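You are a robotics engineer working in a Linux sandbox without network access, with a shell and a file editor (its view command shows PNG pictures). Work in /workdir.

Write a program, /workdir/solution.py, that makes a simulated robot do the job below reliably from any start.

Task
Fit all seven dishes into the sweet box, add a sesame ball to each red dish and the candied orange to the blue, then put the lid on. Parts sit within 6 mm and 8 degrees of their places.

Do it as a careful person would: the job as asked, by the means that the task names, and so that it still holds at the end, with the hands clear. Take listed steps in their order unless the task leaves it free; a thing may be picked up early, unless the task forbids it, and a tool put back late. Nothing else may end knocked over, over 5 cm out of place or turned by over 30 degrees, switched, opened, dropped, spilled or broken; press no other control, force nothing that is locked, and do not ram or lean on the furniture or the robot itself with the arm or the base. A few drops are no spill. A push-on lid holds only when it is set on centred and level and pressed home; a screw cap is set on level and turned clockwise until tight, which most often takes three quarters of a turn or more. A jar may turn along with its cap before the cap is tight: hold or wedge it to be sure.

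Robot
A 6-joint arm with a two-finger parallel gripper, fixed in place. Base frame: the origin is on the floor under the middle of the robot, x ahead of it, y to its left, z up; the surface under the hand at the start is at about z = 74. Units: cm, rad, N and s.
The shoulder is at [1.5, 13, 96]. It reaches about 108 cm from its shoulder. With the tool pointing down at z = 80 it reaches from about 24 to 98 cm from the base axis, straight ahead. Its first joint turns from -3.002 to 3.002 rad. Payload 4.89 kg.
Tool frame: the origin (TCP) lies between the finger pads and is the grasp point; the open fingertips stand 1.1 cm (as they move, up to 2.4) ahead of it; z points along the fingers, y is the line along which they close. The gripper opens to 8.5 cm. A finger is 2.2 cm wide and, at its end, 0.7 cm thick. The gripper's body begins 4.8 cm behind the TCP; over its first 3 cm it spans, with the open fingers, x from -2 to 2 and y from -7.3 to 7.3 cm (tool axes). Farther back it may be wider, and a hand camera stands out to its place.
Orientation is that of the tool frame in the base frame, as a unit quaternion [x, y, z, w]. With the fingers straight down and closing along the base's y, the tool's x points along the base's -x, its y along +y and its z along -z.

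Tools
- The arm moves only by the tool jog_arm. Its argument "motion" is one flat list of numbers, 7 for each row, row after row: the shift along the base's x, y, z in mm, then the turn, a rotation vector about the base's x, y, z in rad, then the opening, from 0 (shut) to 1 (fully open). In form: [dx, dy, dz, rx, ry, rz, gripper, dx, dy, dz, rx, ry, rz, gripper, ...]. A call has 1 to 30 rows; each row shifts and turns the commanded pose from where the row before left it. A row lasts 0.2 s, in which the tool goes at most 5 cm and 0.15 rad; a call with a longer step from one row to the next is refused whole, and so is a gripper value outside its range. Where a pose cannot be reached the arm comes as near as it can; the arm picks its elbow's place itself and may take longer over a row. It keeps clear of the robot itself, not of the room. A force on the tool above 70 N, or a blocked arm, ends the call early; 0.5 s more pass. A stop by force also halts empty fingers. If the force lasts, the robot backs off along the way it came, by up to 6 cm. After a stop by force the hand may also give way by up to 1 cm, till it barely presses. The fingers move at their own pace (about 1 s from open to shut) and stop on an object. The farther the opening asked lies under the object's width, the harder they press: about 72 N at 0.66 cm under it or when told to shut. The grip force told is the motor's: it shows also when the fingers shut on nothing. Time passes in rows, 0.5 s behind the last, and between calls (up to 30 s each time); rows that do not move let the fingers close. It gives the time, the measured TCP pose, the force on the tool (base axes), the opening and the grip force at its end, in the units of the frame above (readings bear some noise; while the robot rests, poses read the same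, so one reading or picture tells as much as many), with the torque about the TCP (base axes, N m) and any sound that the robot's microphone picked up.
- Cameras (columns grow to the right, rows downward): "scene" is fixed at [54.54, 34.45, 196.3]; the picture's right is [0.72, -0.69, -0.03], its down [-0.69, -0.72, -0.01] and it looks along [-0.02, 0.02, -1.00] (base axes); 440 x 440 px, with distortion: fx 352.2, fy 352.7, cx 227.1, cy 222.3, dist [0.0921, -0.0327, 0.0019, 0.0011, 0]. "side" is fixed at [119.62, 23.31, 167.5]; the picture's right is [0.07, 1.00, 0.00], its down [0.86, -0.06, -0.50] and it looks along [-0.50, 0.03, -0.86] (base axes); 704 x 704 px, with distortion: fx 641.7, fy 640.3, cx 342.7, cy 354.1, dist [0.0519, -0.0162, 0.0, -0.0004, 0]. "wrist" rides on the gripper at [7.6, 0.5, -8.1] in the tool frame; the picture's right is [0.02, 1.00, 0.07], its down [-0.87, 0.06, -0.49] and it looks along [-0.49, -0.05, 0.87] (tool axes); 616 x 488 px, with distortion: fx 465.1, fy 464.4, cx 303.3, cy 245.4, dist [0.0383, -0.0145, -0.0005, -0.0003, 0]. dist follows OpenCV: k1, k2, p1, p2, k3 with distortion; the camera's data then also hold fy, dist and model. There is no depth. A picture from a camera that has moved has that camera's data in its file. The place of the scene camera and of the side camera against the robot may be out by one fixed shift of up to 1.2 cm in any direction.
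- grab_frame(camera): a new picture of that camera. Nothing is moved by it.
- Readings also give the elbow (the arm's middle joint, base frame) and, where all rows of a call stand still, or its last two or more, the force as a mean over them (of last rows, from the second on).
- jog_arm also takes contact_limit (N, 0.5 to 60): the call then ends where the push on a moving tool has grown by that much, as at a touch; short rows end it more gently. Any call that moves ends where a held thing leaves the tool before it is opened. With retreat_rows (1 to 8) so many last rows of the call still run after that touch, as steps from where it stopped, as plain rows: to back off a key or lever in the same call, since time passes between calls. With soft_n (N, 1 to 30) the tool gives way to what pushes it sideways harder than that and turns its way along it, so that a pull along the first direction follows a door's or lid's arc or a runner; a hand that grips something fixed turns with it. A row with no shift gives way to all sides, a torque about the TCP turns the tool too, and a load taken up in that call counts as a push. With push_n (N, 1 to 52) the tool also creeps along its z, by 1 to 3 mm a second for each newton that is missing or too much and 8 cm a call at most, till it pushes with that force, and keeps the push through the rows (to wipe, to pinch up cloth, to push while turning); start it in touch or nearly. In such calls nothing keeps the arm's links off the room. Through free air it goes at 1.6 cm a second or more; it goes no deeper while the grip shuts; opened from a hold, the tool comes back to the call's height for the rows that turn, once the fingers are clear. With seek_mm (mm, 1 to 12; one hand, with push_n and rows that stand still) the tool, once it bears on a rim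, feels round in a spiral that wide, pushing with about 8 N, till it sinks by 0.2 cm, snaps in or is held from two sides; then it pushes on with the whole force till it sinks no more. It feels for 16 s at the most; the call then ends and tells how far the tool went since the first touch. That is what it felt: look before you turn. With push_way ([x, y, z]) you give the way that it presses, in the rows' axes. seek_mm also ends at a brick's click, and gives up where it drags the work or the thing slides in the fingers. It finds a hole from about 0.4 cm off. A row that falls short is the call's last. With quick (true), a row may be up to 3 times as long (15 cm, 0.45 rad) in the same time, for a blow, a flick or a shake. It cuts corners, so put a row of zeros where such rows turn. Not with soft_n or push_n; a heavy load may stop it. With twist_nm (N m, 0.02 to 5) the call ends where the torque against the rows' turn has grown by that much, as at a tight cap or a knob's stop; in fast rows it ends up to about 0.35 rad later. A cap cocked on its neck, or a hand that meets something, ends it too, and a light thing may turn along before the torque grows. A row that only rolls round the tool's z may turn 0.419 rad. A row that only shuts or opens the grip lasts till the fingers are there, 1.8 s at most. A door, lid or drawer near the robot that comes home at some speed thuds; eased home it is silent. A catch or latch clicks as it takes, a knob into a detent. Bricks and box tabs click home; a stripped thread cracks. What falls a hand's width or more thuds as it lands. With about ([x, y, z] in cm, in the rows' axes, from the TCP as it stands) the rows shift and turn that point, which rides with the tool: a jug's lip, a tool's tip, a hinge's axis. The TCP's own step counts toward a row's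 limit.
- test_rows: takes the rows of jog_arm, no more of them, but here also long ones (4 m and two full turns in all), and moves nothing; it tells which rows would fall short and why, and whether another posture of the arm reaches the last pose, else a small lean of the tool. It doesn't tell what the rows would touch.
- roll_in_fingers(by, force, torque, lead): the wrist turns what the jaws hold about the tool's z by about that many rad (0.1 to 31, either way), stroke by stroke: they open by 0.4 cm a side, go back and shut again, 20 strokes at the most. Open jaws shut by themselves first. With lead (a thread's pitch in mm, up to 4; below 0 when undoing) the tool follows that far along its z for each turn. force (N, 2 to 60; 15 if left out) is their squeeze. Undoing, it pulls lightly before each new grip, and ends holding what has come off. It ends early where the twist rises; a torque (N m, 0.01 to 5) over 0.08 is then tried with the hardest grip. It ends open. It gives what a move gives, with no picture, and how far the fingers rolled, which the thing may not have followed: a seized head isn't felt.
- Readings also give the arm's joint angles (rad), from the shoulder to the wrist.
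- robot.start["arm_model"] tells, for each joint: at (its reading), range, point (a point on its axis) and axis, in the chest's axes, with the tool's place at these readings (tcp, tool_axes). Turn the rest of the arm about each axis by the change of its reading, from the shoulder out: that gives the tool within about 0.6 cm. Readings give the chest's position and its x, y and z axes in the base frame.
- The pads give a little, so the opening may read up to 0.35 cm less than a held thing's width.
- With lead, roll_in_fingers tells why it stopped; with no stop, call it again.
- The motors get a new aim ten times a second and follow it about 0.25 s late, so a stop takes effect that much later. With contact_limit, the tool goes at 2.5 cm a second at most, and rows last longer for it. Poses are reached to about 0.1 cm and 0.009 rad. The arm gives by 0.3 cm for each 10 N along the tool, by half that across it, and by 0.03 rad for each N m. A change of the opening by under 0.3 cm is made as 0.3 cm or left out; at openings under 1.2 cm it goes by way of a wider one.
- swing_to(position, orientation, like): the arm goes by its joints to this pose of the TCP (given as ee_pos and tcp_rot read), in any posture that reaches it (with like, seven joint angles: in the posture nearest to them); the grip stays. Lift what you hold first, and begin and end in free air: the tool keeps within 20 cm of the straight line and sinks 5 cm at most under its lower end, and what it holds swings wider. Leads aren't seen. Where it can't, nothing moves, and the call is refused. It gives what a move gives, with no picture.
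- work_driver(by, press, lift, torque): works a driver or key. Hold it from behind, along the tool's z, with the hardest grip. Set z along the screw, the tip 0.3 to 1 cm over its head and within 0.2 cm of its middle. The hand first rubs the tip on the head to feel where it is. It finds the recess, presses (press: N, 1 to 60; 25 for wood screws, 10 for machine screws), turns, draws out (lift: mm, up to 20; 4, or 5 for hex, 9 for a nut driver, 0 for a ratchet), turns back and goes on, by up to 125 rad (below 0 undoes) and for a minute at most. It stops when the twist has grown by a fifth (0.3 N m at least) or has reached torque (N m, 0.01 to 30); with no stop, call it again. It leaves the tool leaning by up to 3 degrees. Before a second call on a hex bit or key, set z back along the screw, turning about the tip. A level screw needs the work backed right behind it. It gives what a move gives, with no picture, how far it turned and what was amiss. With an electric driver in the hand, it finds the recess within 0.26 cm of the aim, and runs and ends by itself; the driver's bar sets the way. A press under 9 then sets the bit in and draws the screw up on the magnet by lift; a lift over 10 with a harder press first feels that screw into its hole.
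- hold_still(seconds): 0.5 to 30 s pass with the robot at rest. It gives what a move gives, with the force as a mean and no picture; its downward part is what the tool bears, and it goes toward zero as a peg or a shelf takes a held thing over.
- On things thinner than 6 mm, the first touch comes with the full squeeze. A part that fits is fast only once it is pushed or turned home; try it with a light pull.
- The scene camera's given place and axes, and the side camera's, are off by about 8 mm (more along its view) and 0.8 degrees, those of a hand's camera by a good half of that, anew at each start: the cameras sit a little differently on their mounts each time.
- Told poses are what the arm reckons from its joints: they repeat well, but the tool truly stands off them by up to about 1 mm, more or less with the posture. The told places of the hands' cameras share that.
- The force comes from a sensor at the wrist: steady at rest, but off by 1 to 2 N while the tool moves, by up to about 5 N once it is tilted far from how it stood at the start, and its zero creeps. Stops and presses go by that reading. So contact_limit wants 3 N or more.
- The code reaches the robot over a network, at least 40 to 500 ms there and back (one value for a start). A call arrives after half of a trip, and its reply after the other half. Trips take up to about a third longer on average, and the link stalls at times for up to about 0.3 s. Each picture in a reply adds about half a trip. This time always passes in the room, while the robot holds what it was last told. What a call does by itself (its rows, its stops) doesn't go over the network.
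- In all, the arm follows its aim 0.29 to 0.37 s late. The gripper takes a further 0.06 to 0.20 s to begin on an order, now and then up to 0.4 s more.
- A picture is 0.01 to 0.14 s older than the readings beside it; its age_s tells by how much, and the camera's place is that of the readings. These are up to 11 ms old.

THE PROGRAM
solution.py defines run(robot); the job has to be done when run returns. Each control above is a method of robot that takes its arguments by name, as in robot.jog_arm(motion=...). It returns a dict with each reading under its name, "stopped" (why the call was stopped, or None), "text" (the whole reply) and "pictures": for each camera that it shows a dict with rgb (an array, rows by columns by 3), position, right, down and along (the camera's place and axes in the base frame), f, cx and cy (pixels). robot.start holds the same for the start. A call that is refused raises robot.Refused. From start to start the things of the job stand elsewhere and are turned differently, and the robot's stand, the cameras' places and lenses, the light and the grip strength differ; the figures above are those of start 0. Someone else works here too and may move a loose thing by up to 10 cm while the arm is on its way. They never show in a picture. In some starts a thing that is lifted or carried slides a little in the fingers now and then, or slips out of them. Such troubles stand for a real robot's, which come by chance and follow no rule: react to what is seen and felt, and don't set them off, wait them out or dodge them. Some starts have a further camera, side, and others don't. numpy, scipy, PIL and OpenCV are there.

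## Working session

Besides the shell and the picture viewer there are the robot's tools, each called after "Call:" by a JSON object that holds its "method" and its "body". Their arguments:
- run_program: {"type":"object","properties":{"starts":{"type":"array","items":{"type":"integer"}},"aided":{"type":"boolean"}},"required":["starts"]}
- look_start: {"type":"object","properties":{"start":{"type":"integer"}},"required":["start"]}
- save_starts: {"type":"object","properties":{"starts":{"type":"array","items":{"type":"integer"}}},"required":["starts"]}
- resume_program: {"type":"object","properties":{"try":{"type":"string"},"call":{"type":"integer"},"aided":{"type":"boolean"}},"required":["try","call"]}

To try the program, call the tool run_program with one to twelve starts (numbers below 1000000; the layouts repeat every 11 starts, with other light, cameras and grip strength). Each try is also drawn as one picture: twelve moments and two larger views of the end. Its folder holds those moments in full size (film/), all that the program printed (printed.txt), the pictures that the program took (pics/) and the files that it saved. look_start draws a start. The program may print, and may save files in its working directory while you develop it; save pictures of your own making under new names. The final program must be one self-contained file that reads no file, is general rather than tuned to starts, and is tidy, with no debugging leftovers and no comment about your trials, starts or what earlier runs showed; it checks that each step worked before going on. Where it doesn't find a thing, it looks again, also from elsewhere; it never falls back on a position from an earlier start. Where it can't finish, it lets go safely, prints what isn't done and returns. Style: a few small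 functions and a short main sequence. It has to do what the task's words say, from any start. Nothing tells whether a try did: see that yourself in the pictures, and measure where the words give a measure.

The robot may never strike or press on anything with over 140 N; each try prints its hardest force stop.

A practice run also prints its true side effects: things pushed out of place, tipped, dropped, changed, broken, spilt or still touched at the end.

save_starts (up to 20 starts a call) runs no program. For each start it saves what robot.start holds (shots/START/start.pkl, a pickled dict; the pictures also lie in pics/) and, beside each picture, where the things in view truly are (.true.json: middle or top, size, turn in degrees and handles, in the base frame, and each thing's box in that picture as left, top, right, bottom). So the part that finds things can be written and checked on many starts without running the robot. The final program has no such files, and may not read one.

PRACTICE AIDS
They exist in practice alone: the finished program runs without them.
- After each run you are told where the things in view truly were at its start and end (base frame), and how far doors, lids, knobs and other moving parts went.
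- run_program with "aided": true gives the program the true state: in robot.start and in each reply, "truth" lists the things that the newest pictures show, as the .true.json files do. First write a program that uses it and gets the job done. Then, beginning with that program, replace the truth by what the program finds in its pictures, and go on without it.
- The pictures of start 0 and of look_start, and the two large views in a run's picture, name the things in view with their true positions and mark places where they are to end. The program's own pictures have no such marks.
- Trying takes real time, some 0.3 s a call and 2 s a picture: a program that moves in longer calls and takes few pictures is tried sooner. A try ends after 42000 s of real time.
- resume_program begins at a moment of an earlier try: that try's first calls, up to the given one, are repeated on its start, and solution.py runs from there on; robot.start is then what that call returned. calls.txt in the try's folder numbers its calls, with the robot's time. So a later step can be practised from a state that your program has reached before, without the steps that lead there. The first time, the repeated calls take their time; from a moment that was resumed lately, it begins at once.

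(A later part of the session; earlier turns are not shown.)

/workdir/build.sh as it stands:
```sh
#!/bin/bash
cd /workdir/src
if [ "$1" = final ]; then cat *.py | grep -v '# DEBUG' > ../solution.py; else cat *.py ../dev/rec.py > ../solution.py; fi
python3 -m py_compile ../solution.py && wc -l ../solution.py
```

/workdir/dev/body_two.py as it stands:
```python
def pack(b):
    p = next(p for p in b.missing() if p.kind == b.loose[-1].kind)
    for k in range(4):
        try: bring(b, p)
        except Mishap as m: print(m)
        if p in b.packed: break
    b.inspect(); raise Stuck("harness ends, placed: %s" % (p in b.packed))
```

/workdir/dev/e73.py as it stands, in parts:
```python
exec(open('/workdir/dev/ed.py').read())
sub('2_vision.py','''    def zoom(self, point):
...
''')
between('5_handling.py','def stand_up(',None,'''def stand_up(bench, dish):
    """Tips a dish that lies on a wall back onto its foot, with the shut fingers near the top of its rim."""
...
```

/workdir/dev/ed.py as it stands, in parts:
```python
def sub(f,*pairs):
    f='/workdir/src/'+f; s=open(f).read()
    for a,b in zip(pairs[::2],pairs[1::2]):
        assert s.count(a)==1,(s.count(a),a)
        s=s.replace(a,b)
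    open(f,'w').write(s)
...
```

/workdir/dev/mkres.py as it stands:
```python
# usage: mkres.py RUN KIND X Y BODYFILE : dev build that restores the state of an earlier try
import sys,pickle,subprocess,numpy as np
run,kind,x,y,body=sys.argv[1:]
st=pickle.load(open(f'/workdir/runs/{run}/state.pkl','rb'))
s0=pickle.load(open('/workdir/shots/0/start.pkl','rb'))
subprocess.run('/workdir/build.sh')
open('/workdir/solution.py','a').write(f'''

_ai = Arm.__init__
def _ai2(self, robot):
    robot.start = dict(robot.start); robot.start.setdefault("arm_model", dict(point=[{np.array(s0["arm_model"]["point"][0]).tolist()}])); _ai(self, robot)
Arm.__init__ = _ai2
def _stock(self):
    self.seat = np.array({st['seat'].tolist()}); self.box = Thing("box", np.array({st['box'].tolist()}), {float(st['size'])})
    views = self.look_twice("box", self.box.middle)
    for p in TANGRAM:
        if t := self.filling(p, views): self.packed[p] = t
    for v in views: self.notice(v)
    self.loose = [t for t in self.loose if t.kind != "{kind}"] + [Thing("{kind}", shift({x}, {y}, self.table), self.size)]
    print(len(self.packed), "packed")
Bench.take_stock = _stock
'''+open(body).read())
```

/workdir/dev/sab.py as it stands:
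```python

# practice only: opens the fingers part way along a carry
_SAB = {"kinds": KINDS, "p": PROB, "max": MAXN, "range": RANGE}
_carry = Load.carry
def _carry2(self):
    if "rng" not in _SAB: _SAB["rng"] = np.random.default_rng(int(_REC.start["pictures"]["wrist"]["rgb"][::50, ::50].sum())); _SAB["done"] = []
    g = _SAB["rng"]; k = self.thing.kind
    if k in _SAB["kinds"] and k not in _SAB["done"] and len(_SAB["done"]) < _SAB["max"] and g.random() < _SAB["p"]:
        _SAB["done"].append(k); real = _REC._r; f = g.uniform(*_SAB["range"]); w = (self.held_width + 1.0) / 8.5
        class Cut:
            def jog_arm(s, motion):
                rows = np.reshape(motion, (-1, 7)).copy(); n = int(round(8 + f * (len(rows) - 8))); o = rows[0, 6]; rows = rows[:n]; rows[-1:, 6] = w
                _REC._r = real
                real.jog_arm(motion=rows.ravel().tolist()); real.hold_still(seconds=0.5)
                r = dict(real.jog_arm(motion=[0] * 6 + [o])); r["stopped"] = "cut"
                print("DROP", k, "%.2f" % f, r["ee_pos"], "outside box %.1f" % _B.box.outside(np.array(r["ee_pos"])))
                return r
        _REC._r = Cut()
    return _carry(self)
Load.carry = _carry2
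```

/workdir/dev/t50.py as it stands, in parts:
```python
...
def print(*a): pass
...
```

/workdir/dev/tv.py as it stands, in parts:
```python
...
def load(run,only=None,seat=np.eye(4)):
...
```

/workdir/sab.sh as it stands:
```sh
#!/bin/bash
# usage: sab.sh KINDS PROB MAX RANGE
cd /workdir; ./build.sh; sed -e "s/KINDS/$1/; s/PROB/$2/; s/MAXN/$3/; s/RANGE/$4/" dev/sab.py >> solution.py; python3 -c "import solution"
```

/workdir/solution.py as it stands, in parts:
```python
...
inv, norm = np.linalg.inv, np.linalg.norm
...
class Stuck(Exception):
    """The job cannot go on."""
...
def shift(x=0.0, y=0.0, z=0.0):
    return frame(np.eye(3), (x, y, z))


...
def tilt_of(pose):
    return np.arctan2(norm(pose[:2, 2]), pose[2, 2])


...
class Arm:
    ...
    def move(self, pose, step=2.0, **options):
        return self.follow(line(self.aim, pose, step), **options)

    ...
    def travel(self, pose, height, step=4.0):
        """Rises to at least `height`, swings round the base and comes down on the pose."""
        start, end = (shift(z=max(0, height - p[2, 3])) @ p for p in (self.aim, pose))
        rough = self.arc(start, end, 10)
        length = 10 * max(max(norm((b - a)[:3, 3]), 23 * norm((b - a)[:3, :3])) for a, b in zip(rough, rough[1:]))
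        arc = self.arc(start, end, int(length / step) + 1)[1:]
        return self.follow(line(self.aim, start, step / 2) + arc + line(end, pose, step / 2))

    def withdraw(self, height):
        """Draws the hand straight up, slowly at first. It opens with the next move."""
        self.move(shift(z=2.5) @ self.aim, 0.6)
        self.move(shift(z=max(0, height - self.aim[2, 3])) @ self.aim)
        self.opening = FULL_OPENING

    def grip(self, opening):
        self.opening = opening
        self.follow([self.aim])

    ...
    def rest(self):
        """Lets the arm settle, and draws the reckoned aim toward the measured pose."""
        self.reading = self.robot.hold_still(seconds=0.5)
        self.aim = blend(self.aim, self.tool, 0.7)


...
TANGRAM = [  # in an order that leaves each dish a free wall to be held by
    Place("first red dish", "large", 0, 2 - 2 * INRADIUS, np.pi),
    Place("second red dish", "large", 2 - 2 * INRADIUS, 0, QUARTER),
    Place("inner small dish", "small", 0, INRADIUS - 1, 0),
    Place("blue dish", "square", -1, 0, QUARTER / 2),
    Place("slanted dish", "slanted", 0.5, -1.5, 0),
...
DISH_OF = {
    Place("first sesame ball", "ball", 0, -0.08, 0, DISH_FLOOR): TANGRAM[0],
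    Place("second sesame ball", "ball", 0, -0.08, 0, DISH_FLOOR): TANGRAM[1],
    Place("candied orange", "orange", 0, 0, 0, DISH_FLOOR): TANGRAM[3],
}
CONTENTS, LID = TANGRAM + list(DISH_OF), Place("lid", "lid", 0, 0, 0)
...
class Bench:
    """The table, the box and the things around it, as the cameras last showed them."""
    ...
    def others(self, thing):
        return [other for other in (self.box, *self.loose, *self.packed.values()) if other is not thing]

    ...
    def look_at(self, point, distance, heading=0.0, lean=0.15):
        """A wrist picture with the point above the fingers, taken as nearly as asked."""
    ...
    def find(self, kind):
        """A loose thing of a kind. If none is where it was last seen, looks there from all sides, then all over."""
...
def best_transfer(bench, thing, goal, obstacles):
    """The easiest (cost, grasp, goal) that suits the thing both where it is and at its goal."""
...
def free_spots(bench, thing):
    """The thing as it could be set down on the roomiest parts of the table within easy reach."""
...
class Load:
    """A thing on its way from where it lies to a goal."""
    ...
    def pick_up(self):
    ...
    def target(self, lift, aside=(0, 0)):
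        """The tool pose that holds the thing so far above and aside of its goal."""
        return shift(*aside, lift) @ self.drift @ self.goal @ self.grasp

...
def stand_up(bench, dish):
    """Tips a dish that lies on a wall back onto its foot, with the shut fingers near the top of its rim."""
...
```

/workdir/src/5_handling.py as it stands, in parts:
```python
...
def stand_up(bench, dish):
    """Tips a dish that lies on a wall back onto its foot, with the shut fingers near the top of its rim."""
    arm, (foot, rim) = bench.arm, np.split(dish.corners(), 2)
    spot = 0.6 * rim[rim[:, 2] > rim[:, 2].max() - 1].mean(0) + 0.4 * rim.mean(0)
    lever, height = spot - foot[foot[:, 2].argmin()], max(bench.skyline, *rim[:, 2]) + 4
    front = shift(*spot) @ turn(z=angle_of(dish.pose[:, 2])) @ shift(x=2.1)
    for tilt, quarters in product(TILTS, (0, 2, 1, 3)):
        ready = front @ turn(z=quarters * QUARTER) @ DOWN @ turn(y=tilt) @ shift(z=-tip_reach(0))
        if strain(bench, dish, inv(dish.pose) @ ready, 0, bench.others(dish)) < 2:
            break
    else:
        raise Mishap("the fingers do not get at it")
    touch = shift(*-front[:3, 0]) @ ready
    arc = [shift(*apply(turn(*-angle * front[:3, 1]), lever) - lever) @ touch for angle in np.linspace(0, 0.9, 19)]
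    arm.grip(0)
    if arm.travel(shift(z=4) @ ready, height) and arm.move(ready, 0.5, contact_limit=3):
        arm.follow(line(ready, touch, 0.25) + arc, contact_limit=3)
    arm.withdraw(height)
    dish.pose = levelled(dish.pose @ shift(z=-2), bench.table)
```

Call:
{"method": "resume_program", "body": {"try": "034_start103", "call": 110}}

```text
start 103: the program ran to its end; ended at 311 s after 64 calls; force stops 0; side effects: none; picture: runs/038_start103/film.png
truly, at the start (base frame, cm): large dish middle [72.3, 29.4, 75.0], turned 71.0 degrees; large dish middle [70.2, 59.6, 75.0], turned -151.0 degrees; medium dish middle [42.5, 77.3, 75.0], turned -76.0 degrees; small dish middle [29.0, 31.6, 75.0], turned 83.0 degrees; small dish middle [51.9, 74.4, 75.0], turned -102.0 degrees; square dish middle [54.0, 29.4, 75.0], turned 155.0 degrees; slanted dish middle [58.8, 48.3, 75.0], turned -158.0 degrees; sesame ball middle [12.6, 53.6, 75.2], turned 1.0 degrees; sesame ball middle [-0.8, 47.8, 75.2], turned 48.0 degrees; candied orange middle [-12.5, 84.9, 74.3], turned 10.0 degrees; box lid middle [9.2, 82.9, 77.2], turned 107.0 degrees; sweet box middle [33.4, 55.3, 74.5], turned -18.0 degrees
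truly, at the end (base frame, cm): large dish middle [72.3, 29.4, 75.0], turned 71.0 degrees; large dish middle [70.2, 59.6, 75.0], turned -151.0 degrees; medium dish middle [42.5, 77.3, 75.0], turned -76.0 degrees; small dish middle [29.0, 31.6, 75.0], turned 83.0 degrees; small dish middle [36.0, 54.6, 75.8], turned 72.0 degrees; square dish middle [54.0, 29.4, 75.0], turned 155.0 degrees; slanted dish middle [58.8, 48.3, 75.0], turned -158.0 degrees; sesame ball middle [12.6, 53.6, 75.2], turned 1.0 degrees; sesame ball middle [-0.3, 47.5, 75.2], turned 48.0 degrees; candied orange middle [-12.5, 84.9, 74.3], turned 10.0 degrees; box lid middle [9.2, 82.9, 77.2], turned 107.0 degrees; sweet box middle [33.4, 55.3, 74.5], turned -18.0 degrees
#7 0 packed
#64 Stopped, as harness ends, placed: True. Not done: first red dish, second red dish, blue dish, slanted dish, outer small dish, medium dish, first sesame ball, second sesame ball, candied orange, lid.
```

```bash
cd /workdir && echo > dev/body_none.py && python3 dev/mkres.py 026_start4400 small 11.4 74.3 dev/body_none.py
```

```text
1261 ../solution.py
```

Call:
{"method": "resume_program", "body": {"try": "026_start4400", "call": 286}}

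```text
start 4400: the program ran to its end; ended at 1117 s after 374 calls; force stops 0; side effects: none; picture: runs/039_start4400/film.png
truly, at the start (base frame, cm): large dish middle [82.4, 6.4, 75.5], turned 65.0 degrees; large dish middle [96.3, 30.1, 75.5], turned -105.0 degrees; medium dish middle [51.4, 26.3, 75.5], turned -122.0 degrees; small dish middle [75.5, 15.8, 75.5], turned -162.0 degrees; small dish middle [11.6, 74.5, 75.5], turned -75.0 degrees; square dish middle [31.8, 46.5, 75.5], turned 100.0 degrees; slanted dish middle [73.9, 27.4, 75.5], turned 60.0 degrees; sesame ball middle [40.9, 37.5, 75.7], turned -16.0 degrees; sesame ball middle [86.6, 48.4, 75.7], turned 43.0 degrees; candied orange middle [30.1, 58.3, 74.9], turned -113.0 degrees; box lid middle [43.0, 74.1, 77.5], turned -38.0 degrees
truly, at the end (base frame, cm): large dish middle [72.2, 45.6, 76.3], turned 102.0 degrees; large dish middle [66.5, 49.4, 76.3], turned -168.0 degrees; medium dish middle [62.3, 36.5, 76.3], turned 147.0 degrees; small dish middle [68.0, 42.2, 76.3], turned 12.0 degrees; small dish middle [59.5, 47.8, 76.3], turned -77.0 degrees; square dish middle [63.0, 43.7, 76.3], turned 147.0 degrees; slanted dish middle [71.2, 38.3, 76.3], turned 12.0 degrees; sesame ball middle [73.4, 45.8, 76.8], turned -62.0 degrees; sesame ball middle [66.3, 50.5, 76.8], turned 87.0 degrees; candied orange middle [63.0, 43.6, 76.0], turned -145.0 degrees; box lid middle [67.5, 44.7, 78.3], turned -78.0 degrees; sweet box middle [67.5, 44.6, 75.1], turned -78.0 degrees
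#7 5 packed
#34 outer small dish: it lies on its side
#75 outer small dish: it lies on its side
#374 The box is packed and closed.
```

```bash
cd /workdir && for r in runs/03[5-9]_*; do echo == $r; cut -c1-150 $r/debug.txt | head -16; done
```

```text
== runs/035_start103
#7 2 packed
#7 table 73.27 size 1.119 2
#34     toppled 2 0.93 1.57 [46.127 70.109 75.561] [0.558 0.83 ]
#34 inner small dish: it lies on its side
#46 inner small dish at [44.26  68.23  73.591] tilt 0.00 to [36.244 54.328 74.075]
#49     hover 1.00 [-0.011  0.017 -0.003]
#53     grip 0.4 84.2 0.34
#57     in hand 0 [1.   0.96 0.93 0.89] [-0.044  0.021 -0.058] [-0.     0.006  0.005] 
#57     drift [-0.007  0.021 -0.   ] 0.0002  0.99/0.35
#62     in hand 0 [0.96 0.96 0.93 0.86] [ 0.023 -0.023 -0.001] [-0.01  -0.001 -0.002] 
#62     drift [ 0.038  0.022 -0.   ] 0.0004  1.00/0.21
#65    touch [34.81, 53.13, 78.44] 0.4
#66     down 0.12 [0.4, -0.5, 0.9]
#75     box [33.339 55.254] [1.    0.23  1.    0.218]
#75 Stopped, as harness ends, placed: True. Not done: blue dish, slanted dish, outer small dish, medium dish, first sesame ball, second sesame ball, c
== runs/036_start101
#7 2 packed
#7 table 74.28 size 1.077 1
#34     toppled 1 0.93 1.57 [56.233 64.349 76.261] [0.377 0.926]
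#34 inner small dish: it lies on its side
#46 inner small dish at [55.183 61.327 74.727] tilt 0.00 to [64.317 46.268 75.053]
#49     hover 1.00 [ 0.017  0.007 -0.005]
#53     grip 0.36 22.0 0.33
#56     in hand 0 [0.96 0.96 0.93 0.93] [-0.007 -0.041 -0.084] [-0.021  0.004 -0.   ] 
#56     drift [ 0.011 -0.006 -0.   ] 0.0002  1.00/0.35
#61     in hand 0 [0.96 0.96 1.   1.  ] [-0.017  0.018 -0.022] [0.009 0.001 0.001] 
#61     drift [-0.021 -0.005 -0.   ] 0.0004  1.00/0.21
#64    touch [63.03, 44.86, 79.43] 0.36
#65     down 0.25 [0.3, -0.3, 0.6]
#74 Stopped, as harness ends, placed: True. Not done: blue dish, slanted dish, outer small dish, medium dish, first sesame ball, second sesame ball, c
== runs/037_start100
#7 0 packed
#7 table 74.89 size 1.004 1
#34     toppled 2 0.97 1.35 [83.333 21.631 76.824] [-0.219 -0.951]
#34 inner small dish: it lies on its side
#46 inner small dish at [84.147 24.265 74.892] tilt 0.00 to [52.396 31.126 75.615]
#49     hover 1.00 [0.013 0.003 0.002]
#53     grip 0.36 34.8 0.31
#56     in hand 0 [1.   1.   1.   0.57] [ 0.023 -0.007  0.009] [-0.01  -0.006  0.001] 
#56     drift [0.001 0.008 0.011] -0.0005  0.92/0.47
#61     in hand 0 [1.   1.   0.57 0.57] [-0.018  0.008  0.025] [-0.007 -0.001  0.   ] 
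#61     drift [ 0.118 -0.007  0.005] -0.0003  0.73/0.27
#64    touch [53.16, 32.82, 79.77] 0.36
#65     down 0.01 [0.3, -0.2, 0.6]
#74     box [50.812 33.37 ] [1.   0.25 1.   0.25]
#74 Stopped, as harness ends, placed: True. Not done: first red dish, second red dish, blue dish, slanted dish, outer small dish, medium dish, first s
== runs/038_start103
#7 0 packed
#7 table 73.29 size 1.121 2
#13 inner small dish at [-5.442 46.179 74.555] tilt 0.30 to [ 9.    45.    73.291]
#16     hover 1.00 [ 0.016  0.08  -0.064]
#20     grip 0.4 84.1 0.34
#23     in hand 0 [1.   1.   0.54 0.  ] [-0.023  0.005 -0.005] [-0.02   0.002  0.001] 
#23     drift [0. 0. 0.] 0.0000  0.00/0.00
#25    touch [8.31, 43.22, 77.91] 0.4
#26     down 0.10 [0.2, -0.5, 1.2]
#35 inner small dish at [ 9.01  44.955 73.291] tilt 0.00 to [36.257 54.339 74.098]
#38     hover 1.00 [0.018 0.019 0.003]
#42     grip 0.4 84.4 0.34
#46     in hand 0 [1.   1.   0.61 0.61] [-0.029  0.003 -0.049] [-0.015 -0.002  0.001] 
#46     drift [-0.032  0.057  0.004] -0.0005  0.88/0.36
#51     in hand 0 [1.   1.   0.61 0.61] [-0.015  0.002 -0.016] [-0.003 -0.001 -0.   ] 
#51     drift [-0.025  0.128  0.002] -0.0004  0.91/0.13
== runs/039_start4400
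#7 5 packed
#7 table 74.11 size 1.005 2
#34     toppled 2 1.00 1.59 [ 6.403 73.739 76.043] [-0.989 -0.147]
#34 outer small dish: it lies on its side
#48     box [67.512 44.622] [1.    0.25  1.    0.165]
#75     toppled 2 1.00 1.59 [ 6.312 73.7   75.992] [-0.992 -0.123]
#75 outer small dish: it lies on its side
#89     box [67.504 44.625] [1.    0.25  1.    0.206]
#95 outer small dish at [ 9.805 74.235 74.113] tilt 0.00 to [59.294 47.621 74.836]
#98     hover 1.00 [ 0.008 -0.008  0.002]
#102     grip 0.36 34.7 0.31
#106     in hand 0 [0.92 0.92 0.77 0.61] [ 0.018  0.018 -0.052] [ 0.005 -0.001  0.003] 
#106     drift [ 0.078  0.017 -0.   ] 0.0004  0.93/0.11
#111     in hand 0 [0.92 0.92 0.77 0.61] [ 0.035  0.003 -0.004] [ 0.    -0.002  0.002] 
#111     drift [ 0.091  0.021 -0.   ] 0.0001  1.00/0.10
#114    touch [57.68, 47.56, 78.97] 0.36
```

```bash
cd /workdir && python3 - <<'E'
import pickle
log=pickle.load(open('/workdir/runs/039_start4400/log.pkl','rb'))
for i in list(range(35,43))+list(range(76,83)):
    n,k,r=log[i]; print(i,n,len(k.get('motion',[]))//7,r.get('ee_pos'),r.get('tcp_rot'),r.get('gripper_width'),r.get('ft_force'),r['stopped'])
log=pickle.load(open('/workdir/runs/031_start4400/log.pkl','rb'))
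for i in range(29,36):
    n,k,r=log[i]; print(i,n,len(k.get('motion',[]))//7,r.get('ee_pos'),r.get('tcp_rot'),r.get('gripper_width'),r.get('ft_force'),r['stopped'])
E
```

```text
35 jog_arm 1 [10.66, 80.5, 94.03] [0.686, 0.715, -0.106, 0.085] 0.0 [-0.3, 0.1, 0.5] None
36 jog_arm 30 [4.45, 78.8, 88.21] [0.83, -0.556, -0.029, -0.025] 0.0 [-0.3, 0.5, -0.8] None
37 jog_arm 12 [2.87, 73.15, 84.06] [0.997, 0.072, 0.001, 0.001] 0.0 [-0.6, 0.2, 0.1] None
38 jog_arm 9 [2.88, 73.18, 80.15] [0.997, 0.072, 0.001, 0.001] 0.0 [-0.5, 0.1, -0.1] None
39 jog_arm 24 [7.62, 73.87, 81.27] [0.997, 0.072, 0.001, 0.0] 0.0 [-0.5, -0.2, -0.6] None
40 jog_arm 5 [7.61, 73.87, 83.76] [0.997, 0.072, 0.002, 0.0] 0.0 [-0.8, 0.2, -0.7] None
41 jog_arm 2 [7.61, 73.85, 86.04] [0.997, 0.072, 0.001, 0.0] 0.0 [-0.5, 0.4, -1.0] None
42 jog_arm 30 [63.64, 46.92, 100.94] [0.135, 0.991, -0.012, -0.018] 8.52 [-0.7, 0.4, -0.7] None
76 jog_arm 1 [9.02, 80.42, 93.9] [0.68, 0.721, -0.102, 0.087] 0.0 [-0.8, -0.1, 0.6] None
77 jog_arm 30 [3.91, 78.91, 88.08] [0.828, -0.56, -0.029, -0.025] 0.0 [-0.8, 0.8, -0.7] None
78 jog_arm 12 [2.67, 73.35, 83.97] [0.998, 0.063, 0.0, 0.0] 0.0 [-0.4, 0.6, -0.1] None
79 jog_arm 9 [2.71, 73.35, 79.99] [0.998, 0.063, 0.0, 0.0] 0.0 [0.1, 0.3, 0.2] None
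80 jog_arm 23 [7.6, 73.98, 81.07] [0.998, 0.063, 0.0, -0.001] 0.0 [-0.6, 0.6, -0.1] None
81 jog_arm 5 [7.63, 73.98, 83.54] [0.998, 0.063, 0.0, -0.001] 0.0 [-0.5, 0.5, -0.6] None
82 jog_arm 2 [7.58, 73.94, 85.93] [0.998, 0.063, 0.0, -0.001] 0.0 [-0.4, 0.4, -0.6] None
29 jog_arm 1 [3.89, 69.13, 98.15] [-0.271, 0.953, 0.023, 0.132] 0.0 [0.0, 0.2, -0.7] None
30 jog_arm 25 [2.86, 73.17, 83.79] [0.998, 0.069, 0.0, 0.0] 0.0 [-0.5, 0.1, -0.2] None
31 jog_arm 9 [2.87, 73.17, 79.77] [0.998, 0.069, 0.0, 0.0] 0.0 [-0.7, 0.3, -0.1] None
32 jog_arm 23 [7.57, 73.84, 80.89] [0.998, 0.069, 0.0, -0.001] 0.0 [-0.9, 0.2, -0.5] None
33 jog_arm 5 [7.57, 73.85, 83.37] [0.998, 0.069, 0.0, -0.001] 0.0 [-0.3, 0.0, -0.7] None
34 jog_arm 2 [7.59, 73.81, 85.78] [0.998, 0.069, 0.0, -0.001] 0.0 [-0.7, 0.1, -0.7] None
35 jog_arm 25 [7.34, 73.94, 90.71] [-0.267, 0.963, -0.022, -0.008] 8.52 [-0.5, 0.1, -0.3] None
```

```bash
cd /workdir && cat > dev/e74.py <<'E'
exec(open('/workdir/dev/ed.py').read())
sub('5_handling.py','spot = 0.6 * rim[rim[:, 2] > rim[:, 2].max() - 1].mean(0) + 0.4 * rim.mean(0)','spot = 0.45 * rim[rim[:, 2] > rim[:, 2].max() - 1].mean(0) + 0.55 * rim.mean(0)','np.linspace(0, 0.9, 19)','np.linspace(0, 1, 21)')
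E
python3 dev/e74.py; python3 dev/mkres.py 026_start4400 small 11.4 74.3 dev/body_two.py
```

```text
1261 ../solution.py
```

Call:
{"method": "resume_program", "body": {"try": "026_start4400", "call": 286}}

```text
start 4400: the program ran to its end; ended at 627 s after 76 calls; force stops 0; side effects: none; picture: runs/040_start4400/film.png
truly, at the start (base frame, cm): large dish middle [82.4, 6.4, 75.5], turned 65.0 degrees; large dish middle [96.3, 30.1, 75.5], turned -105.0 degrees; medium dish middle [51.4, 26.3, 75.5], turned -122.0 degrees; small dish middle [75.5, 15.8, 75.5], turned -162.0 degrees; small dish middle [11.6, 74.5, 75.5], turned -75.0 degrees; square dish middle [31.8, 46.5, 75.5], turned 100.0 degrees; slanted dish middle [73.9, 27.4, 75.5], turned 60.0 degrees; sesame ball middle [40.9, 37.5, 75.7], turned -16.0 degrees; sesame ball middle [86.6, 48.4, 75.7], turned 43.0 degrees; candied orange middle [30.1, 58.3, 74.9], turned -113.0 degrees; box lid middle [43.0, 74.1, 77.5], turned -38.0 degrees
truly, at the end (base frame, cm): large dish middle [72.2, 45.6, 76.3], turned 102.0 degrees; large dish middle [66.5, 49.4, 76.3], turned -168.0 degrees; medium dish middle [51.4, 26.3, 75.5], turned -122.0 degrees; small dish middle [68.0, 42.2, 76.3], turned 12.0 degrees; small dish middle [59.6, 47.8, 76.3], turned -78.0 degrees; square dish middle [63.0, 43.7, 76.3], turned 147.0 degrees; slanted dish middle [71.2, 38.3, 76.3], turned 12.0 degrees; sesame ball middle [40.9, 37.5, 75.7], turned -16.0 degrees; sesame ball middle [86.6, 48.4, 75.7], turned 43.0 degrees; candied orange middle [30.1, 58.3, 74.9], turned -113.0 degrees; box lid middle [43.0, 74.1, 77.5], turned -38.0 degrees; sweet box middle [67.5, 44.6, 75.1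], turned -78.0 degrees
#7 5 packed
#34 outer small dish: it lies on its side
#76 Stopped, as harness ends, placed: True. Not done: medium dish, first sesame ball, second sesame ball, candied orange, lid.
```

```bash
cd /workdir && ./sab.sh '("small",)' 1.0 1 '(0.0, 0.9)'; cat >> solution.py <<'E'
CONTENTS[:] = TANGRAM[:6]
Bench.missing = lambda self: [p for p in CONTENTS + [TANGRAM[6]] + list(DISH_OF) + [LID] if p not in self.packed]
_bring = bring
def bring(b, p):
    if p is TANGRAM[6]: raise Stuck("harness ends with six dishes packed")
    _bring(b, p)
E
```

```text
1261 ../solution.py
```

Call:
{"method": "run_program", "body": {"starts": [100,102,104,105,106,108,109,110], "aided": true}}

```text
start 100: the program ran to its end; ended at 1026 s after 473 calls; force stops 0; side effects: none; picture: runs/041_start100/film.png
truly, at the start (base frame, cm): large dish middle [79.5, 36.1, 76.4], turned 163.0 degrees; large dish middle [93.6, 9.3, 76.4], turned -152.0 degrees; medium dish middle [38.2, 13.7, 76.4], turned -45.0 degrees; small dish middle [60.9, 15.8, 76.4], turned 157.0 degrees; small dish middle [23.4, 32.6, 76.4], turned 132.0 degrees; square dish middle [68.8, 7.0, 76.4], turned -80.0 degrees; slanted dish middle [57.2, -2.5, 76.4], turned -63.0 degrees; sesame ball middle [17.0, 72.4, 76.6], turned -77.0 degrees; sesame ball middle [36.6, 42.9, 76.6], turned 48.0 degrees; candied orange middle [26.1, 63.2, 75.8], turned -166.0 degrees; box lid middle [47.5, 69.2, 78.4], turned -111.0 degrees; sweet box middle [50.9, 33.3, 75.9], turned -55.0 degrees
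truly, at the end (base frame, cm): large dish middle [54.9, 36.1, 77.1], turned 125.0 degrees; large dish middle [48.0, 37.2, 77.1], turned -145.0 degrees; medium dish middle [38.2, 13.7, 76.4], turned -45.0 degrees; small dish middle [48.1, 26.4, 77.1], turned 106.0 degrees; small dish middle [52.4, 31.3, 77.1], turned 35.0 degrees; square dish middle [72.6, -0.4, 76.4], turned -78.0 degrees; slanted dish middle [57.2, -2.5, 76.4], turned -63.0 degrees; sesame ball middle [17.0, 72.4, 76.6], turned -77.0 degrees; sesame ball middle [36.6, 42.9, 76.6], turned 48.0 degrees; candied orange middle [26.1, 63.2, 75.8], turned -166.0 degrees; box lid middle [47.5, 69.2, 78.4], turned -111.0 degrees; sweet box middle [50.9, 33.3, 75.9], turned -55.0 degrees
#157 DROP small 0.79 [55.25, 25.75, 87.42] outside box -2.2
#162 inner small dish: it is not in the fingers
#256 blue dish: something is in its way
#273 blue dish: it is no longer where it was
#305 blue dish: something is in its way
#337 blue dish: something is in its way
#369 blue dish: something is in its way
#401 blue dish: something is in its way
#433 blue dish: something is in its way
#465 blue dish: something is in its way
#471 Stopped, as the blue dish cannot be put in its place. Not done: blue dish, slanted dish, outer small dish, medium dish, first sesame ball, second sesame ball, candied orange, lid.

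start 102: the program ran to its end; ended at 778 s after 348 calls; force stops 0; side effects: none; picture: runs/041_start102/film.png
truly, at the start (base frame, cm): large dish middle [86.9, -8.3, 75.0], turned 102.0 degrees; large dish middle [106.1, 6.9, 75.0], turned 175.0 degrees; medium dish middle [102.3, 32.0, 75.0], turned 123.0 degrees; small dish middle [49.3, 47.7, 75.0], turned -98.0 degrees; small dish middle [41.0, 59.3, 75.0], turned 4.0 degrees; square dish middle [80.7, 13.8, 75.0], turned -46.0 degrees; slanted dish middle [90.3, 26.6, 75.0], turned -65.0 degrees; sesame ball middle [61.9, 4.1, 75.2], turned -103.0 degrees; sesame ball middle [53.1, 23.2, 75.2], turned 136.0 degrees; candied orange middle [37.5, 69.8, 74.4], turned 54.0 degrees; box lid middle [59.6, 68.1, 77.0], turned 175.0 degrees; sweet box middle [68.9, 40.3, 74.6], turned -67.0 degrees
truly, at the end (base frame, cm): large dish middle [67.2, 44.8, 75.8], turned -158.0 degrees; large dish middle [73.3, 42.0, 75.8], turned 113.0 degrees; medium dish middle [102.3, 32.0, 75.0], turned 123.0 degrees; small dish middle [69.8, 38.0, 75.8], turned 23.0 degrees; small dish middle [60.4, 42.0, 75.8], turned -67.0 degrees; square dish middle [64.6, 38.5, 75.8], turned -22.0 degrees; slanted dish middle [73.8, 34.7, 75.8], turned 22.0 degrees; sesame ball middle [61.9, 4.1, 75.2], turned -103.0 degrees; sesame ball middle [53.1, 23.2, 75.2], turned 136.0 degrees; candied orange middle [37.5, 69.8, 74.4], turned 54.0 degrees; box lid middle [59.6, 68.1, 77.0], turned 175.0 degrees; sweet box middle [68.9, 40.3, 74.6], turned -67.0 degrees
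#110 first red dish: it is no longer where it was
#198 DROP small 0.48 [55.98, 50.27, 86.24] outside box 2.9
#203 inner small dish: it is not in the fingers
#346 Stopped, as harness ends with six dishes packed. Not done: medium dish, first sesame ball, second sesame ball, candied orange, lid.

start 104: the program ran to its end; ended at 547 s after 320 calls; force stops 0; side effects: none; picture: runs/041_start104/film.png
truly, at the start (base frame, cm): large dish middle [62.4, 61.0, 76.1], turned 125.0 degrees; large dish middle [88.6, 36.1, 76.1], turned 69.0 degrees; medium dish middle [60.3, 23.1, 76.1], turned 122.0 degrees; small dish middle [4.1, 79.1, 76.1], turned 37.0 degrees; small dish middle [11.5, 44.1, 76.1], turned 16.0 degrees; square dish middle [74.5, 14.8, 76.1], turned 79.0 degrees; slanted dish middle [66.4, 31.4, 76.1], turned 167.0 degrees; sesame ball middle [23.6, 36.2, 76.3], turned -48.0 degrees; sesame ball middle [49.9, 25.2, 76.3], turned -18.0 degrees; candied orange middle [8.3, 50.4, 75.5], turned -29.0 degrees; box lid middle [27.6, 76.0, 78.1], turned 128.0 degrees; sweet box middle [39.3, 51.2, 75.6], turned -53.0 degrees
truly, at the end (base frame, cm): large dish middle [43.2, 54.1, 76.8], turned 127.0 degrees; large dish middle [36.5, 55.1, 76.8], turned -143.0 degrees; medium dish middle [60.3, 23.1, 76.1], turned 122.0 degrees; small dish middle [40.8, 49.2, 76.8], turned 37.0 degrees; small dish middle [30.6, 50.7, 76.8], turned -53.0 degrees; square dish middle [35.6, 48.4, 76.8], turned 172.0 degrees; slanted dish middle [45.3, 46.8, 76.8], turned -143.0 degrees; sesame ball middle [23.6, 36.2, 76.3], turned -48.0 degrees; sesame ball middle [49.9, 25.2, 76.3], turned -18.0 degrees; candied orange middle [8.3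, 50.4, 75.5], turned -29.0 degrees; box lid middle [27.6, 76.0, 78.1], turned 128.0 degrees; sweet box middle [39.3, 51.2, 75.6], turned -53.0 degrees
#153 DROP small 0.87 [37.16, 52.24, 87.18] outside box -9.1
#158 inner small dish: it is not in the fingers
#278 outer small dish: it is no longer where it was
#318 Stopped, as harness ends with six dishes packed. Not done: medium dish, first sesame ball, second sesame ball, candied orange, lid.

start 105: the program ran to its end; ended at 758 s after 437 calls; force stops 0; side effects: none; picture: runs/041_start105/film.png
truly, at the start (base frame, cm): large dish middle [96.8, 18.4, 75.0], turned 17.0 degrees; large dish middle [93.9, 38.6, 75.0], turned 55.0 degrees; medium dish middle [79.1, 50.0, 75.0], turned 152.0 degrees; small dish middle [35.3, 50.6, 75.0], turned -51.0 degrees; small dish middle [22.6, 66.1, 75.0], turned -42.0 degrees; square dish middle [76.2, 6.1, 75.0], turned -53.0 degrees; slanted dish middle [80.3, 30.8, 75.0], turned -82.0 degrees; sesame ball middle [45.5, 25.2, 75.2], turned -102.0 degrees; sesame ball middle [13.5, 77.3, 75.2], turned -23.0 degrees; candied orange middle [27.0, 50.6, 74.4], turned -132.0 degrees; box lid middle [52.8, 76.9, 77.1], turned -108.0 degrees; sweet box middle [60.4, 45.4, 74.5], turned 4.0 degrees
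truly, at the end (base frame, cm): large dish middle [60.0, 50.5, 75.8], turned -175.0 degrees; large dish middle [65.5, 45.7, 75.8], turned 95.0 degrees; medium dish middle [79.1, 50.0, 75.0], turned 152.0 degrees; small dish middle [60.5, 42.8, 75.8], turned 5.0 degrees; small dish middle [36.8, 64.8, 75.0], turned -93.0 degrees; square dish middle [55.5, 45.0, 75.8], turned -40.0 degrees; slanted dish middle [63.4, 38.1, 75.8], turned -176.0 degrees; sesame ball middle [45.5, 25.2, 75.2], turned -102.0 degrees; sesame ball middle [13.5, 77.3, 75.2], turned -23.0 degrees; candied orange middle [27.0, 50.6, 74.4], turned -132.0 degrees; box lid middle [52.8, 76.9, 77.1], turned -108.0 degrees; sweet box middle [60.4, 45.4, 74.5], turned 4.0 degrees
#179 inner small dish: it is no longer where it was
#198 DROP small 0.40 [34.57, 58.28, 86.5] outside box 13.0
#203 inner small dish: it is not in the fingers
#435 Stopped, as no small part is to be seen. Not done: outer small dish, medium dish, first sesame ball, second sesame ball, candied orange, lid.

start 106: the program ran to its end; ended at 678 s after 385 calls; force stops 0; side effects: none; picture: runs/041_start106/film.png
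truly, at the start (base frame, cm): large dish middle [108.0, 13.7, 75.6], turned 170.0 degrees; large dish middle [109.3, -15.9, 75.6], turned 134.0 degrees; medium dish middle [91.0, -5.2, 75.6], turned -79.0 degrees; small dish middle [82.7, -14.7, 75.6], turned -39.0 degrees; small dish middle [59.2, 31.7, 75.6], turned -11.0 degrees; square dish middle [69.5, 65.9, 75.6], turned -121.0 degrees; slanted dish middle [67.4, -7.5, 75.6], turned 116.0 degrees; sesame ball middle [59.9, 13.9, 75.8], turned -175.0 degrees; sesame ball middle [56.0, 63.6, 75.8], turned -146.0 degrees; candied orange middle [46.4, 32.3, 74.9], turned 118.0 degrees; box lid middle [80.4, 44.1, 77.7], turned -168.0 degrees
truly, at the end (base frame, cm): large dish middle [82.6, 16.6, 76.4], turned 111.0 degrees; large dish middle [75.9, 19.8, 76.4], turned -159.0 degrees; medium dish middle [91.0, -5.2, 75.6], turned -79.0 degrees; small dish middle [78.6, 12.3, 76.4], turned 21.0 degrees; small dish middle [68.6, 16.9, 76.4], turned -70.0 degrees; square dish middle [73.0, 13.2, 76.4], turned -114.0 degrees; slanted dish middle [82.7, 8.8, 76.4], turned -159.0 degrees; sesame ball middle [59.9, 13.9, 75.8], turned -175.0 degrees; sesame ball middle [56.0, 63.6, 75.8], turned -146.0 degrees; candied orange middle [46.4, 32.3, 74.9], turned 118.0 degrees; box lid middle [80.4, 44.1, 77.7], turned -168.0 degrees; sweet box middle [77.7, 14.9, 75.1], turned -69.0 degrees
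#211 DROP small 0.32 [81.99, -6.71, 87.2] outside box 9.9
#216 inner small dish: it is not in the fingers
#339    ['stopped in row 5: the held thing left the tool; the commanded pose is '] [58.98, 29.62, 83.41] 0.0
#343 outer small dish: it is not in the fingers
#383 Stopped, as harness ends with six dishes packed. Not done: medium dish, first sesame ball, second sesame ball, candied orange, lid.

start 108: the program ran to its end; ended at 718 s after 342 calls; force stops 0; side effects: none; picture: runs/041_start108/film.png
truly, at the start (base frame, cm): large dish middle [77.2, 34.2, 74.6], turned 130.0 degrees; large dish middle [89.7, 25.0, 74.6], turned -47.0 degrees; medium dish middle [83.4, 12.4, 74.6], turned 148.0 degrees; small dish middle [26.4, 44.4, 74.6], turned -92.0 degrees; small dish middle [70.5, 17.3, 74.6], turned -50.0 degrees; square dish middle [54.1, 15.2, 74.6], turned -171.0 degrees; slanted dish middle [80.2, 50.2, 74.6], turned -160.0 degrees; sesame ball middle [30.4, 34.3, 74.7], turned -27.0 degrees; sesame ball middle [34.9, 47.0, 74.7], turned 5.0 degrees; candied orange middle [19.0, 48.0, 73.9], turned -179.0 degrees; box lid middle [37.8, 75.9, 76.6], turned 147.0 degrees
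truly, at the end (base frame, cm): large dish middle [59.4, 38.3, 75.3], turned 103.0 degrees; large dish middle [53.3, 42.0, 75.3], turned -167.0 degrees; medium dish middle [83.4, 12.4, 74.6], turned 148.0 degrees; small dish middle [46.2, 40.0, 75.3], turned -77.0 degrees; small dish middle [55.1, 34.8, 75.3], turned 13.0 degrees; square dish middle [50.0, 36.1, 75.3], turned -122.0 degrees; slanted dish middle [58.6, 30.8, 75.3], turned -167.0 degrees; sesame ball middle [30.4, 34.3, 74.7], turned -27.0 degrees; sesame ball middle [34.9, 47.0, 74.7], turned 5.0 degrees; candied orange middle [19.0, 48.0, 73.9], turned -179.0 degrees; box lid middle [37.8, 75.9, 76.6], turned 147.0 degrees; sweet box middle [54.5, 37.2, 74.1], turned -77.0 degrees
#154 DROP small 0.07 [68.15, 21.46, 85.85] outside box 7.1
#159 inner small dish: it is not in the fingers
#192 inner small dish: it lies on its side
#340 Stopped, as harness ends with six dishes packed. Not done: medium dish, first sesame ball, second sesame ball, candied orange, lid.

start 109: the program ran to its end; ended at 706 s after 359 calls; force stops 0; side effects: none; picture: runs/041_start109/film.png
truly, at the start (base frame, cm): large dish middle [78.5, 65.0, 76.1], turned -52.0 degrees; large dish middle [94.3, 45.8, 76.1], turned -123.0 degrees; medium dish middle [41.3, 37.0, 76.1], turned -23.0 degrees; small dish middle [67.9, 19.4, 76.1], turned -110.0 degrees; small dish middle [24.8, 66.2, 76.1], turned 105.0 degrees; square dish middle [89.4, 23.4, 76.1], turned -17.0 degrees; slanted dish middle [81.2, 37.6, 76.1], turned -29.0 degrees; sesame ball middle [12.6, 73.0, 76.3], turned -10.0 degrees; sesame ball middle [21.7, 89.5, 76.3], turned 6.0 degrees; candied orange middle [33.1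, 51.7, 75.4], turned -168.0 degrees; box lid middle [41.5, 80.4, 78.3], turned 55.0 degrees; sweet box middle [55.9, 51.1, 75.6], turned -46.0 degrees
truly, at the end (base frame, cm): large dish middle [59.7, 54.8, 76.9], turned 133.0 degrees; large dish middle [52.2, 54.9, 76.9], turned -137.0 degrees; medium dish middle [41.3, 37.0, 76.1], turned -23.0 degrees; small dish middle [46.4, 49.4, 76.9], turned -46.0 degrees; small dish middle [57.8, 49.0, 76.9], turned 43.0 degrees; square dish middle [52.1, 47.6, 76.9], turned -2.0 degrees; slanted dish middle [63.1, 47.2, 76.9], turned 43.0 degrees; sesame ball middle [12.6, 73.0, 76.3], turned -10.0 degrees; sesame ball middle [21.7, 89.5, 76.3], turned 6.0 degrees; candied orange middle [33.1, 51.7, 75.4], turned -168.0 degrees; box lid middle [41.5, 80.4, 78.3], turned 55.0 degrees; sweet box middle [55.9, 51.2, 75.6], turned -46.0 degrees
#209 DROP small 0.10 [31.37, 65.63, 88.13] outside box 15.0
#214 inner small dish: it is not in the fingers
#357 Stopped, as harness ends with six dishes packed. Not done: medium dish, first sesame ball, second sesame ball, candied orange, lid.

start 110: the program ran to its end; ended at 595 s after 305 calls; force stops 0; side effects: none; picture: runs/041_start110/film.png
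truly, at the start (base frame, cm): large dish middle [82.4, 6.4, 75.5], turned 65.0 degrees; large dish middle [96.3, 30.2, 75.5], turned -105.0 degrees; medium dish middle [51.4, 26.3, 75.5], turned -122.0 degrees; small dish middle [75.4, 15.8, 75.5], turned -162.0 degrees; small dish middle [11.6, 74.5, 75.5], turned -75.0 degrees; square dish middle [31.8, 46.5, 75.5], turned 100.0 degrees; slanted dish middle [73.9, 27.5, 75.5], turned 60.0 degrees; sesame ball middle [40.9, 37.5, 75.7], turned -16.0 degrees; sesame ball middle [86.6, 48.4, 75.7], turned 43.0 degrees; candied orange middle [30.1, 58.3, 74.9], turned -113.0 degrees; box lid middle [43.0, 74.1, 77.5], turned -37.0 degrees
truly, at the end (base frame, cm): large dish middle [72.2, 45.7, 76.3], turned 102.0 degrees; large dish middle [66.5, 49.3, 76.3], turned -168.0 degrees; medium dish middle [51.4, 26.3, 75.5], turned -122.0 degrees; small dish middle [68.0, 42.3, 76.3], turned 12.0 degrees; small dish middle [59.6, 47.5, 76.3], turned -78.0 degrees; square dish middle [63.0, 43.7, 76.3], turned 147.0 degrees; slanted dish middle [71.2, 38.3, 76.3], turned 12.0 degrees; sesame ball middle [40.9, 37.5, 75.7], turned -16.0 degrees; sesame ball middle [86.6, 48.4, 75.7], turned 43.0 degrees; candied orange middle [30.1, 58.3, 74.9], turned -113.0 degrees; box lid middle [43.0, 74.1, 77.5], turned -37.0 degrees; sweet box middle [67.5, 44.7, 75.1], turned -78.0 degrees
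#153 DROP small 0.24 [76.09, 19.8, 86.51] outside box 15.0
#158 inner small dish: it is not in the fingers
#303 Stopped, as harness ends with six dishes packed. Not done: medium dish, first sesame ball, second sesame ball, candied orange, lid.
```

```bash
cd /workdir && python3 - <<'E'
import cv2,numpy as np
ims=[cv2.imread(f'runs/{r}/film.png')[600:] for r in ('041_start100','041_start105')]
cv2.imwrite('dev/a.png',np.vstack(ims))
E
grep -h -B4 -A5 "DROP" runs/041_*/debug.txt | grep -E "DROP|small dish at|toppled" | cut -c1-140
```

```text
#150 inner small dish at [60.962 16.071 74.875] tilt 0.00 to [52.379 31.146 75.599]
#157 DROP small 0.79 [55.25, 25.75, 87.42] outside box -2.2
#202 inner small dish at [23.515 32.774 74.875] tilt 0.00 to [52.379 31.146 75.599]
#191 inner small dish at [40.995 59.019 73.513] tilt 0.00 to [69.896 37.782 74.25 ]
#198 DROP small 0.48 [55.98, 50.27, 86.24] outside box 2.9
#215 inner small dish at [48.891 47.744 73.513] tilt 0.00 to [69.896 37.782 74.25 ]
#146 inner small dish at [ 4.119 78.885 74.597] tilt 0.00 to [40.842 49.044 75.328]
#153 DROP small 0.87 [37.16, 52.24, 87.18] outside box -9.1
#170 inner small dish at [38.634 52.535 78.461] tilt 0.00 to [40.842 49.044 75.328]
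#191 inner small dish at [16.815 59.794 73.441] tilt 0.00 to [60.628 42.416 74.211]
#198 DROP small 0.40 [34.57, 58.28, 86.5] outside box 13.0
#215 inner small dish at [35.119 50.345 73.441] tilt 0.00 to [60.62  42.437 74.211]
#204 inner small dish at [ 82.523 -14.9    73.969] tilt 0.00 to [78.69  12.208 74.751]
#211 DROP small 0.32 [81.99, -6.71, 87.2] outside box 9.9
#228 inner small dish at [80.299 -9.752 73.969] tilt 0.00 to [78.693 12.19  74.751]
#147 inner small dish at [70.283 17.077 72.96 ] tilt 0.00 to [55.187 34.435 73.707]
#154 DROP small 0.07 [68.15, 21.46, 85.85] outside box 7.1
#192     toppled 2 1.00 1.59 [68.392 23.812 74.865] [ 0.9   -0.435]
#210 inner small dish at [65.746 23.801 72.96 ] tilt 0.00 to [55.185 34.42  73.707]
#202 inner small dish at [25.059 66.331 74.425] tilt 0.00 to [57.983 48.909 75.237]
#209 DROP small 0.10 [31.37, 65.63, 88.13] outside box 15.0
#226 inner small dish at [34.318 67.9   74.425] tilt 0.00 to [57.994 48.922 75.237]
#146 inner small dish at [75.361 15.922 73.996] tilt 0.00 to [68.042 41.861 74.716]
#153 DROP small 0.24 [76.09, 19.8, 86.51] outside box 15.0
#170 inner small dish at [81.695 20.82  73.996] tilt 0.00 to [68.037 41.867 74.716]
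```

View /workdir/dev/a.png

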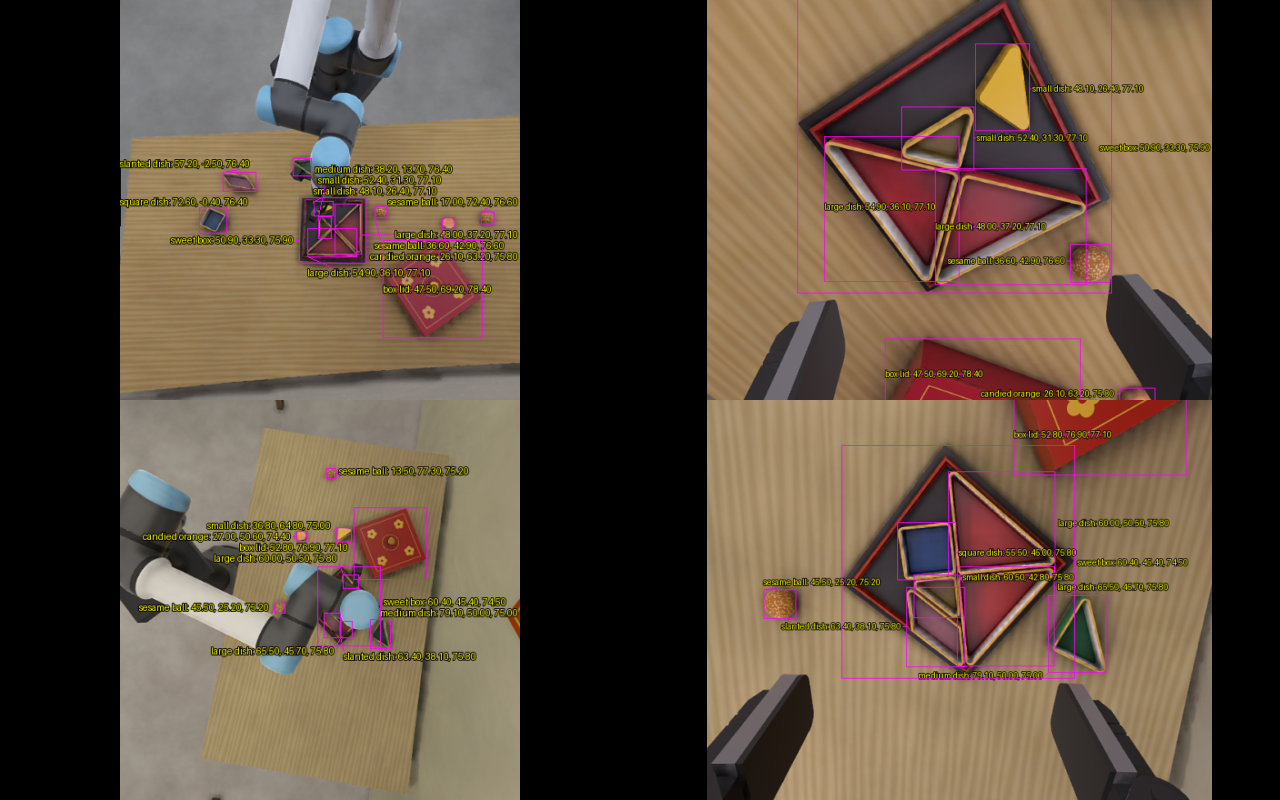

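```bash
cd /workdir && cat > dev/body_drop.py <<'E'

def pack(b):
    g = np.random.default_rng(int(_REC.start["pictures"]["wrist"]["rgb"][::50, ::50].sum())); arm = b.arm; lost = 0; out = []
    for n in range(18):
        h = (4.8, 4.8, 2.0)[n % 3]
        try:
            t = b.find("small")
            if tilt_of(t.pose) > 1.1: stand_up(b, t); t = b.find("small"); out.append("righted" if tilt_of(t.pose) < 0.5 else "NOT righted")
            if tilt_of(t.pose) > 1.1: continue
            c, gr, goal = best_transfer(b, t, next(free_spots(b, t)), b.others(t)); L = Load(b, t, gr, goal); L.pick_up()
            arm.travel(L.target(h, (0, -3)), L.target(9)[2, 3], 2.5)
            arm.opening = 1.4; arm.move(L.target(h, (0, 1)), 2.1); arm.rest(); arm.withdraw(b.skyline + 4)
        except Mishap as m: print(m); arm.grip(2); arm.withdraw(b.skyline + 4); continue
        b.look_at(goal.middle, 40); x = min((x for x in _REC.log[-1][2]["truth"] if "small" in x["name"]), key=lambda x: norm(goal.middle - x["centre"]))
        out.append("%.1f:%d(%.0f)" % (h, x["tilt"], norm(goal.middle - x["centre"]))); t.pose = shift(*x["centre"][:2], b.table)
        if x["tilt"] > 120: break
    print(*out); raise Stuck("harness ends")
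E
./build.sh; cat dev/body_drop.py >> solution.py
```

```text
1261 ../solution.py
```

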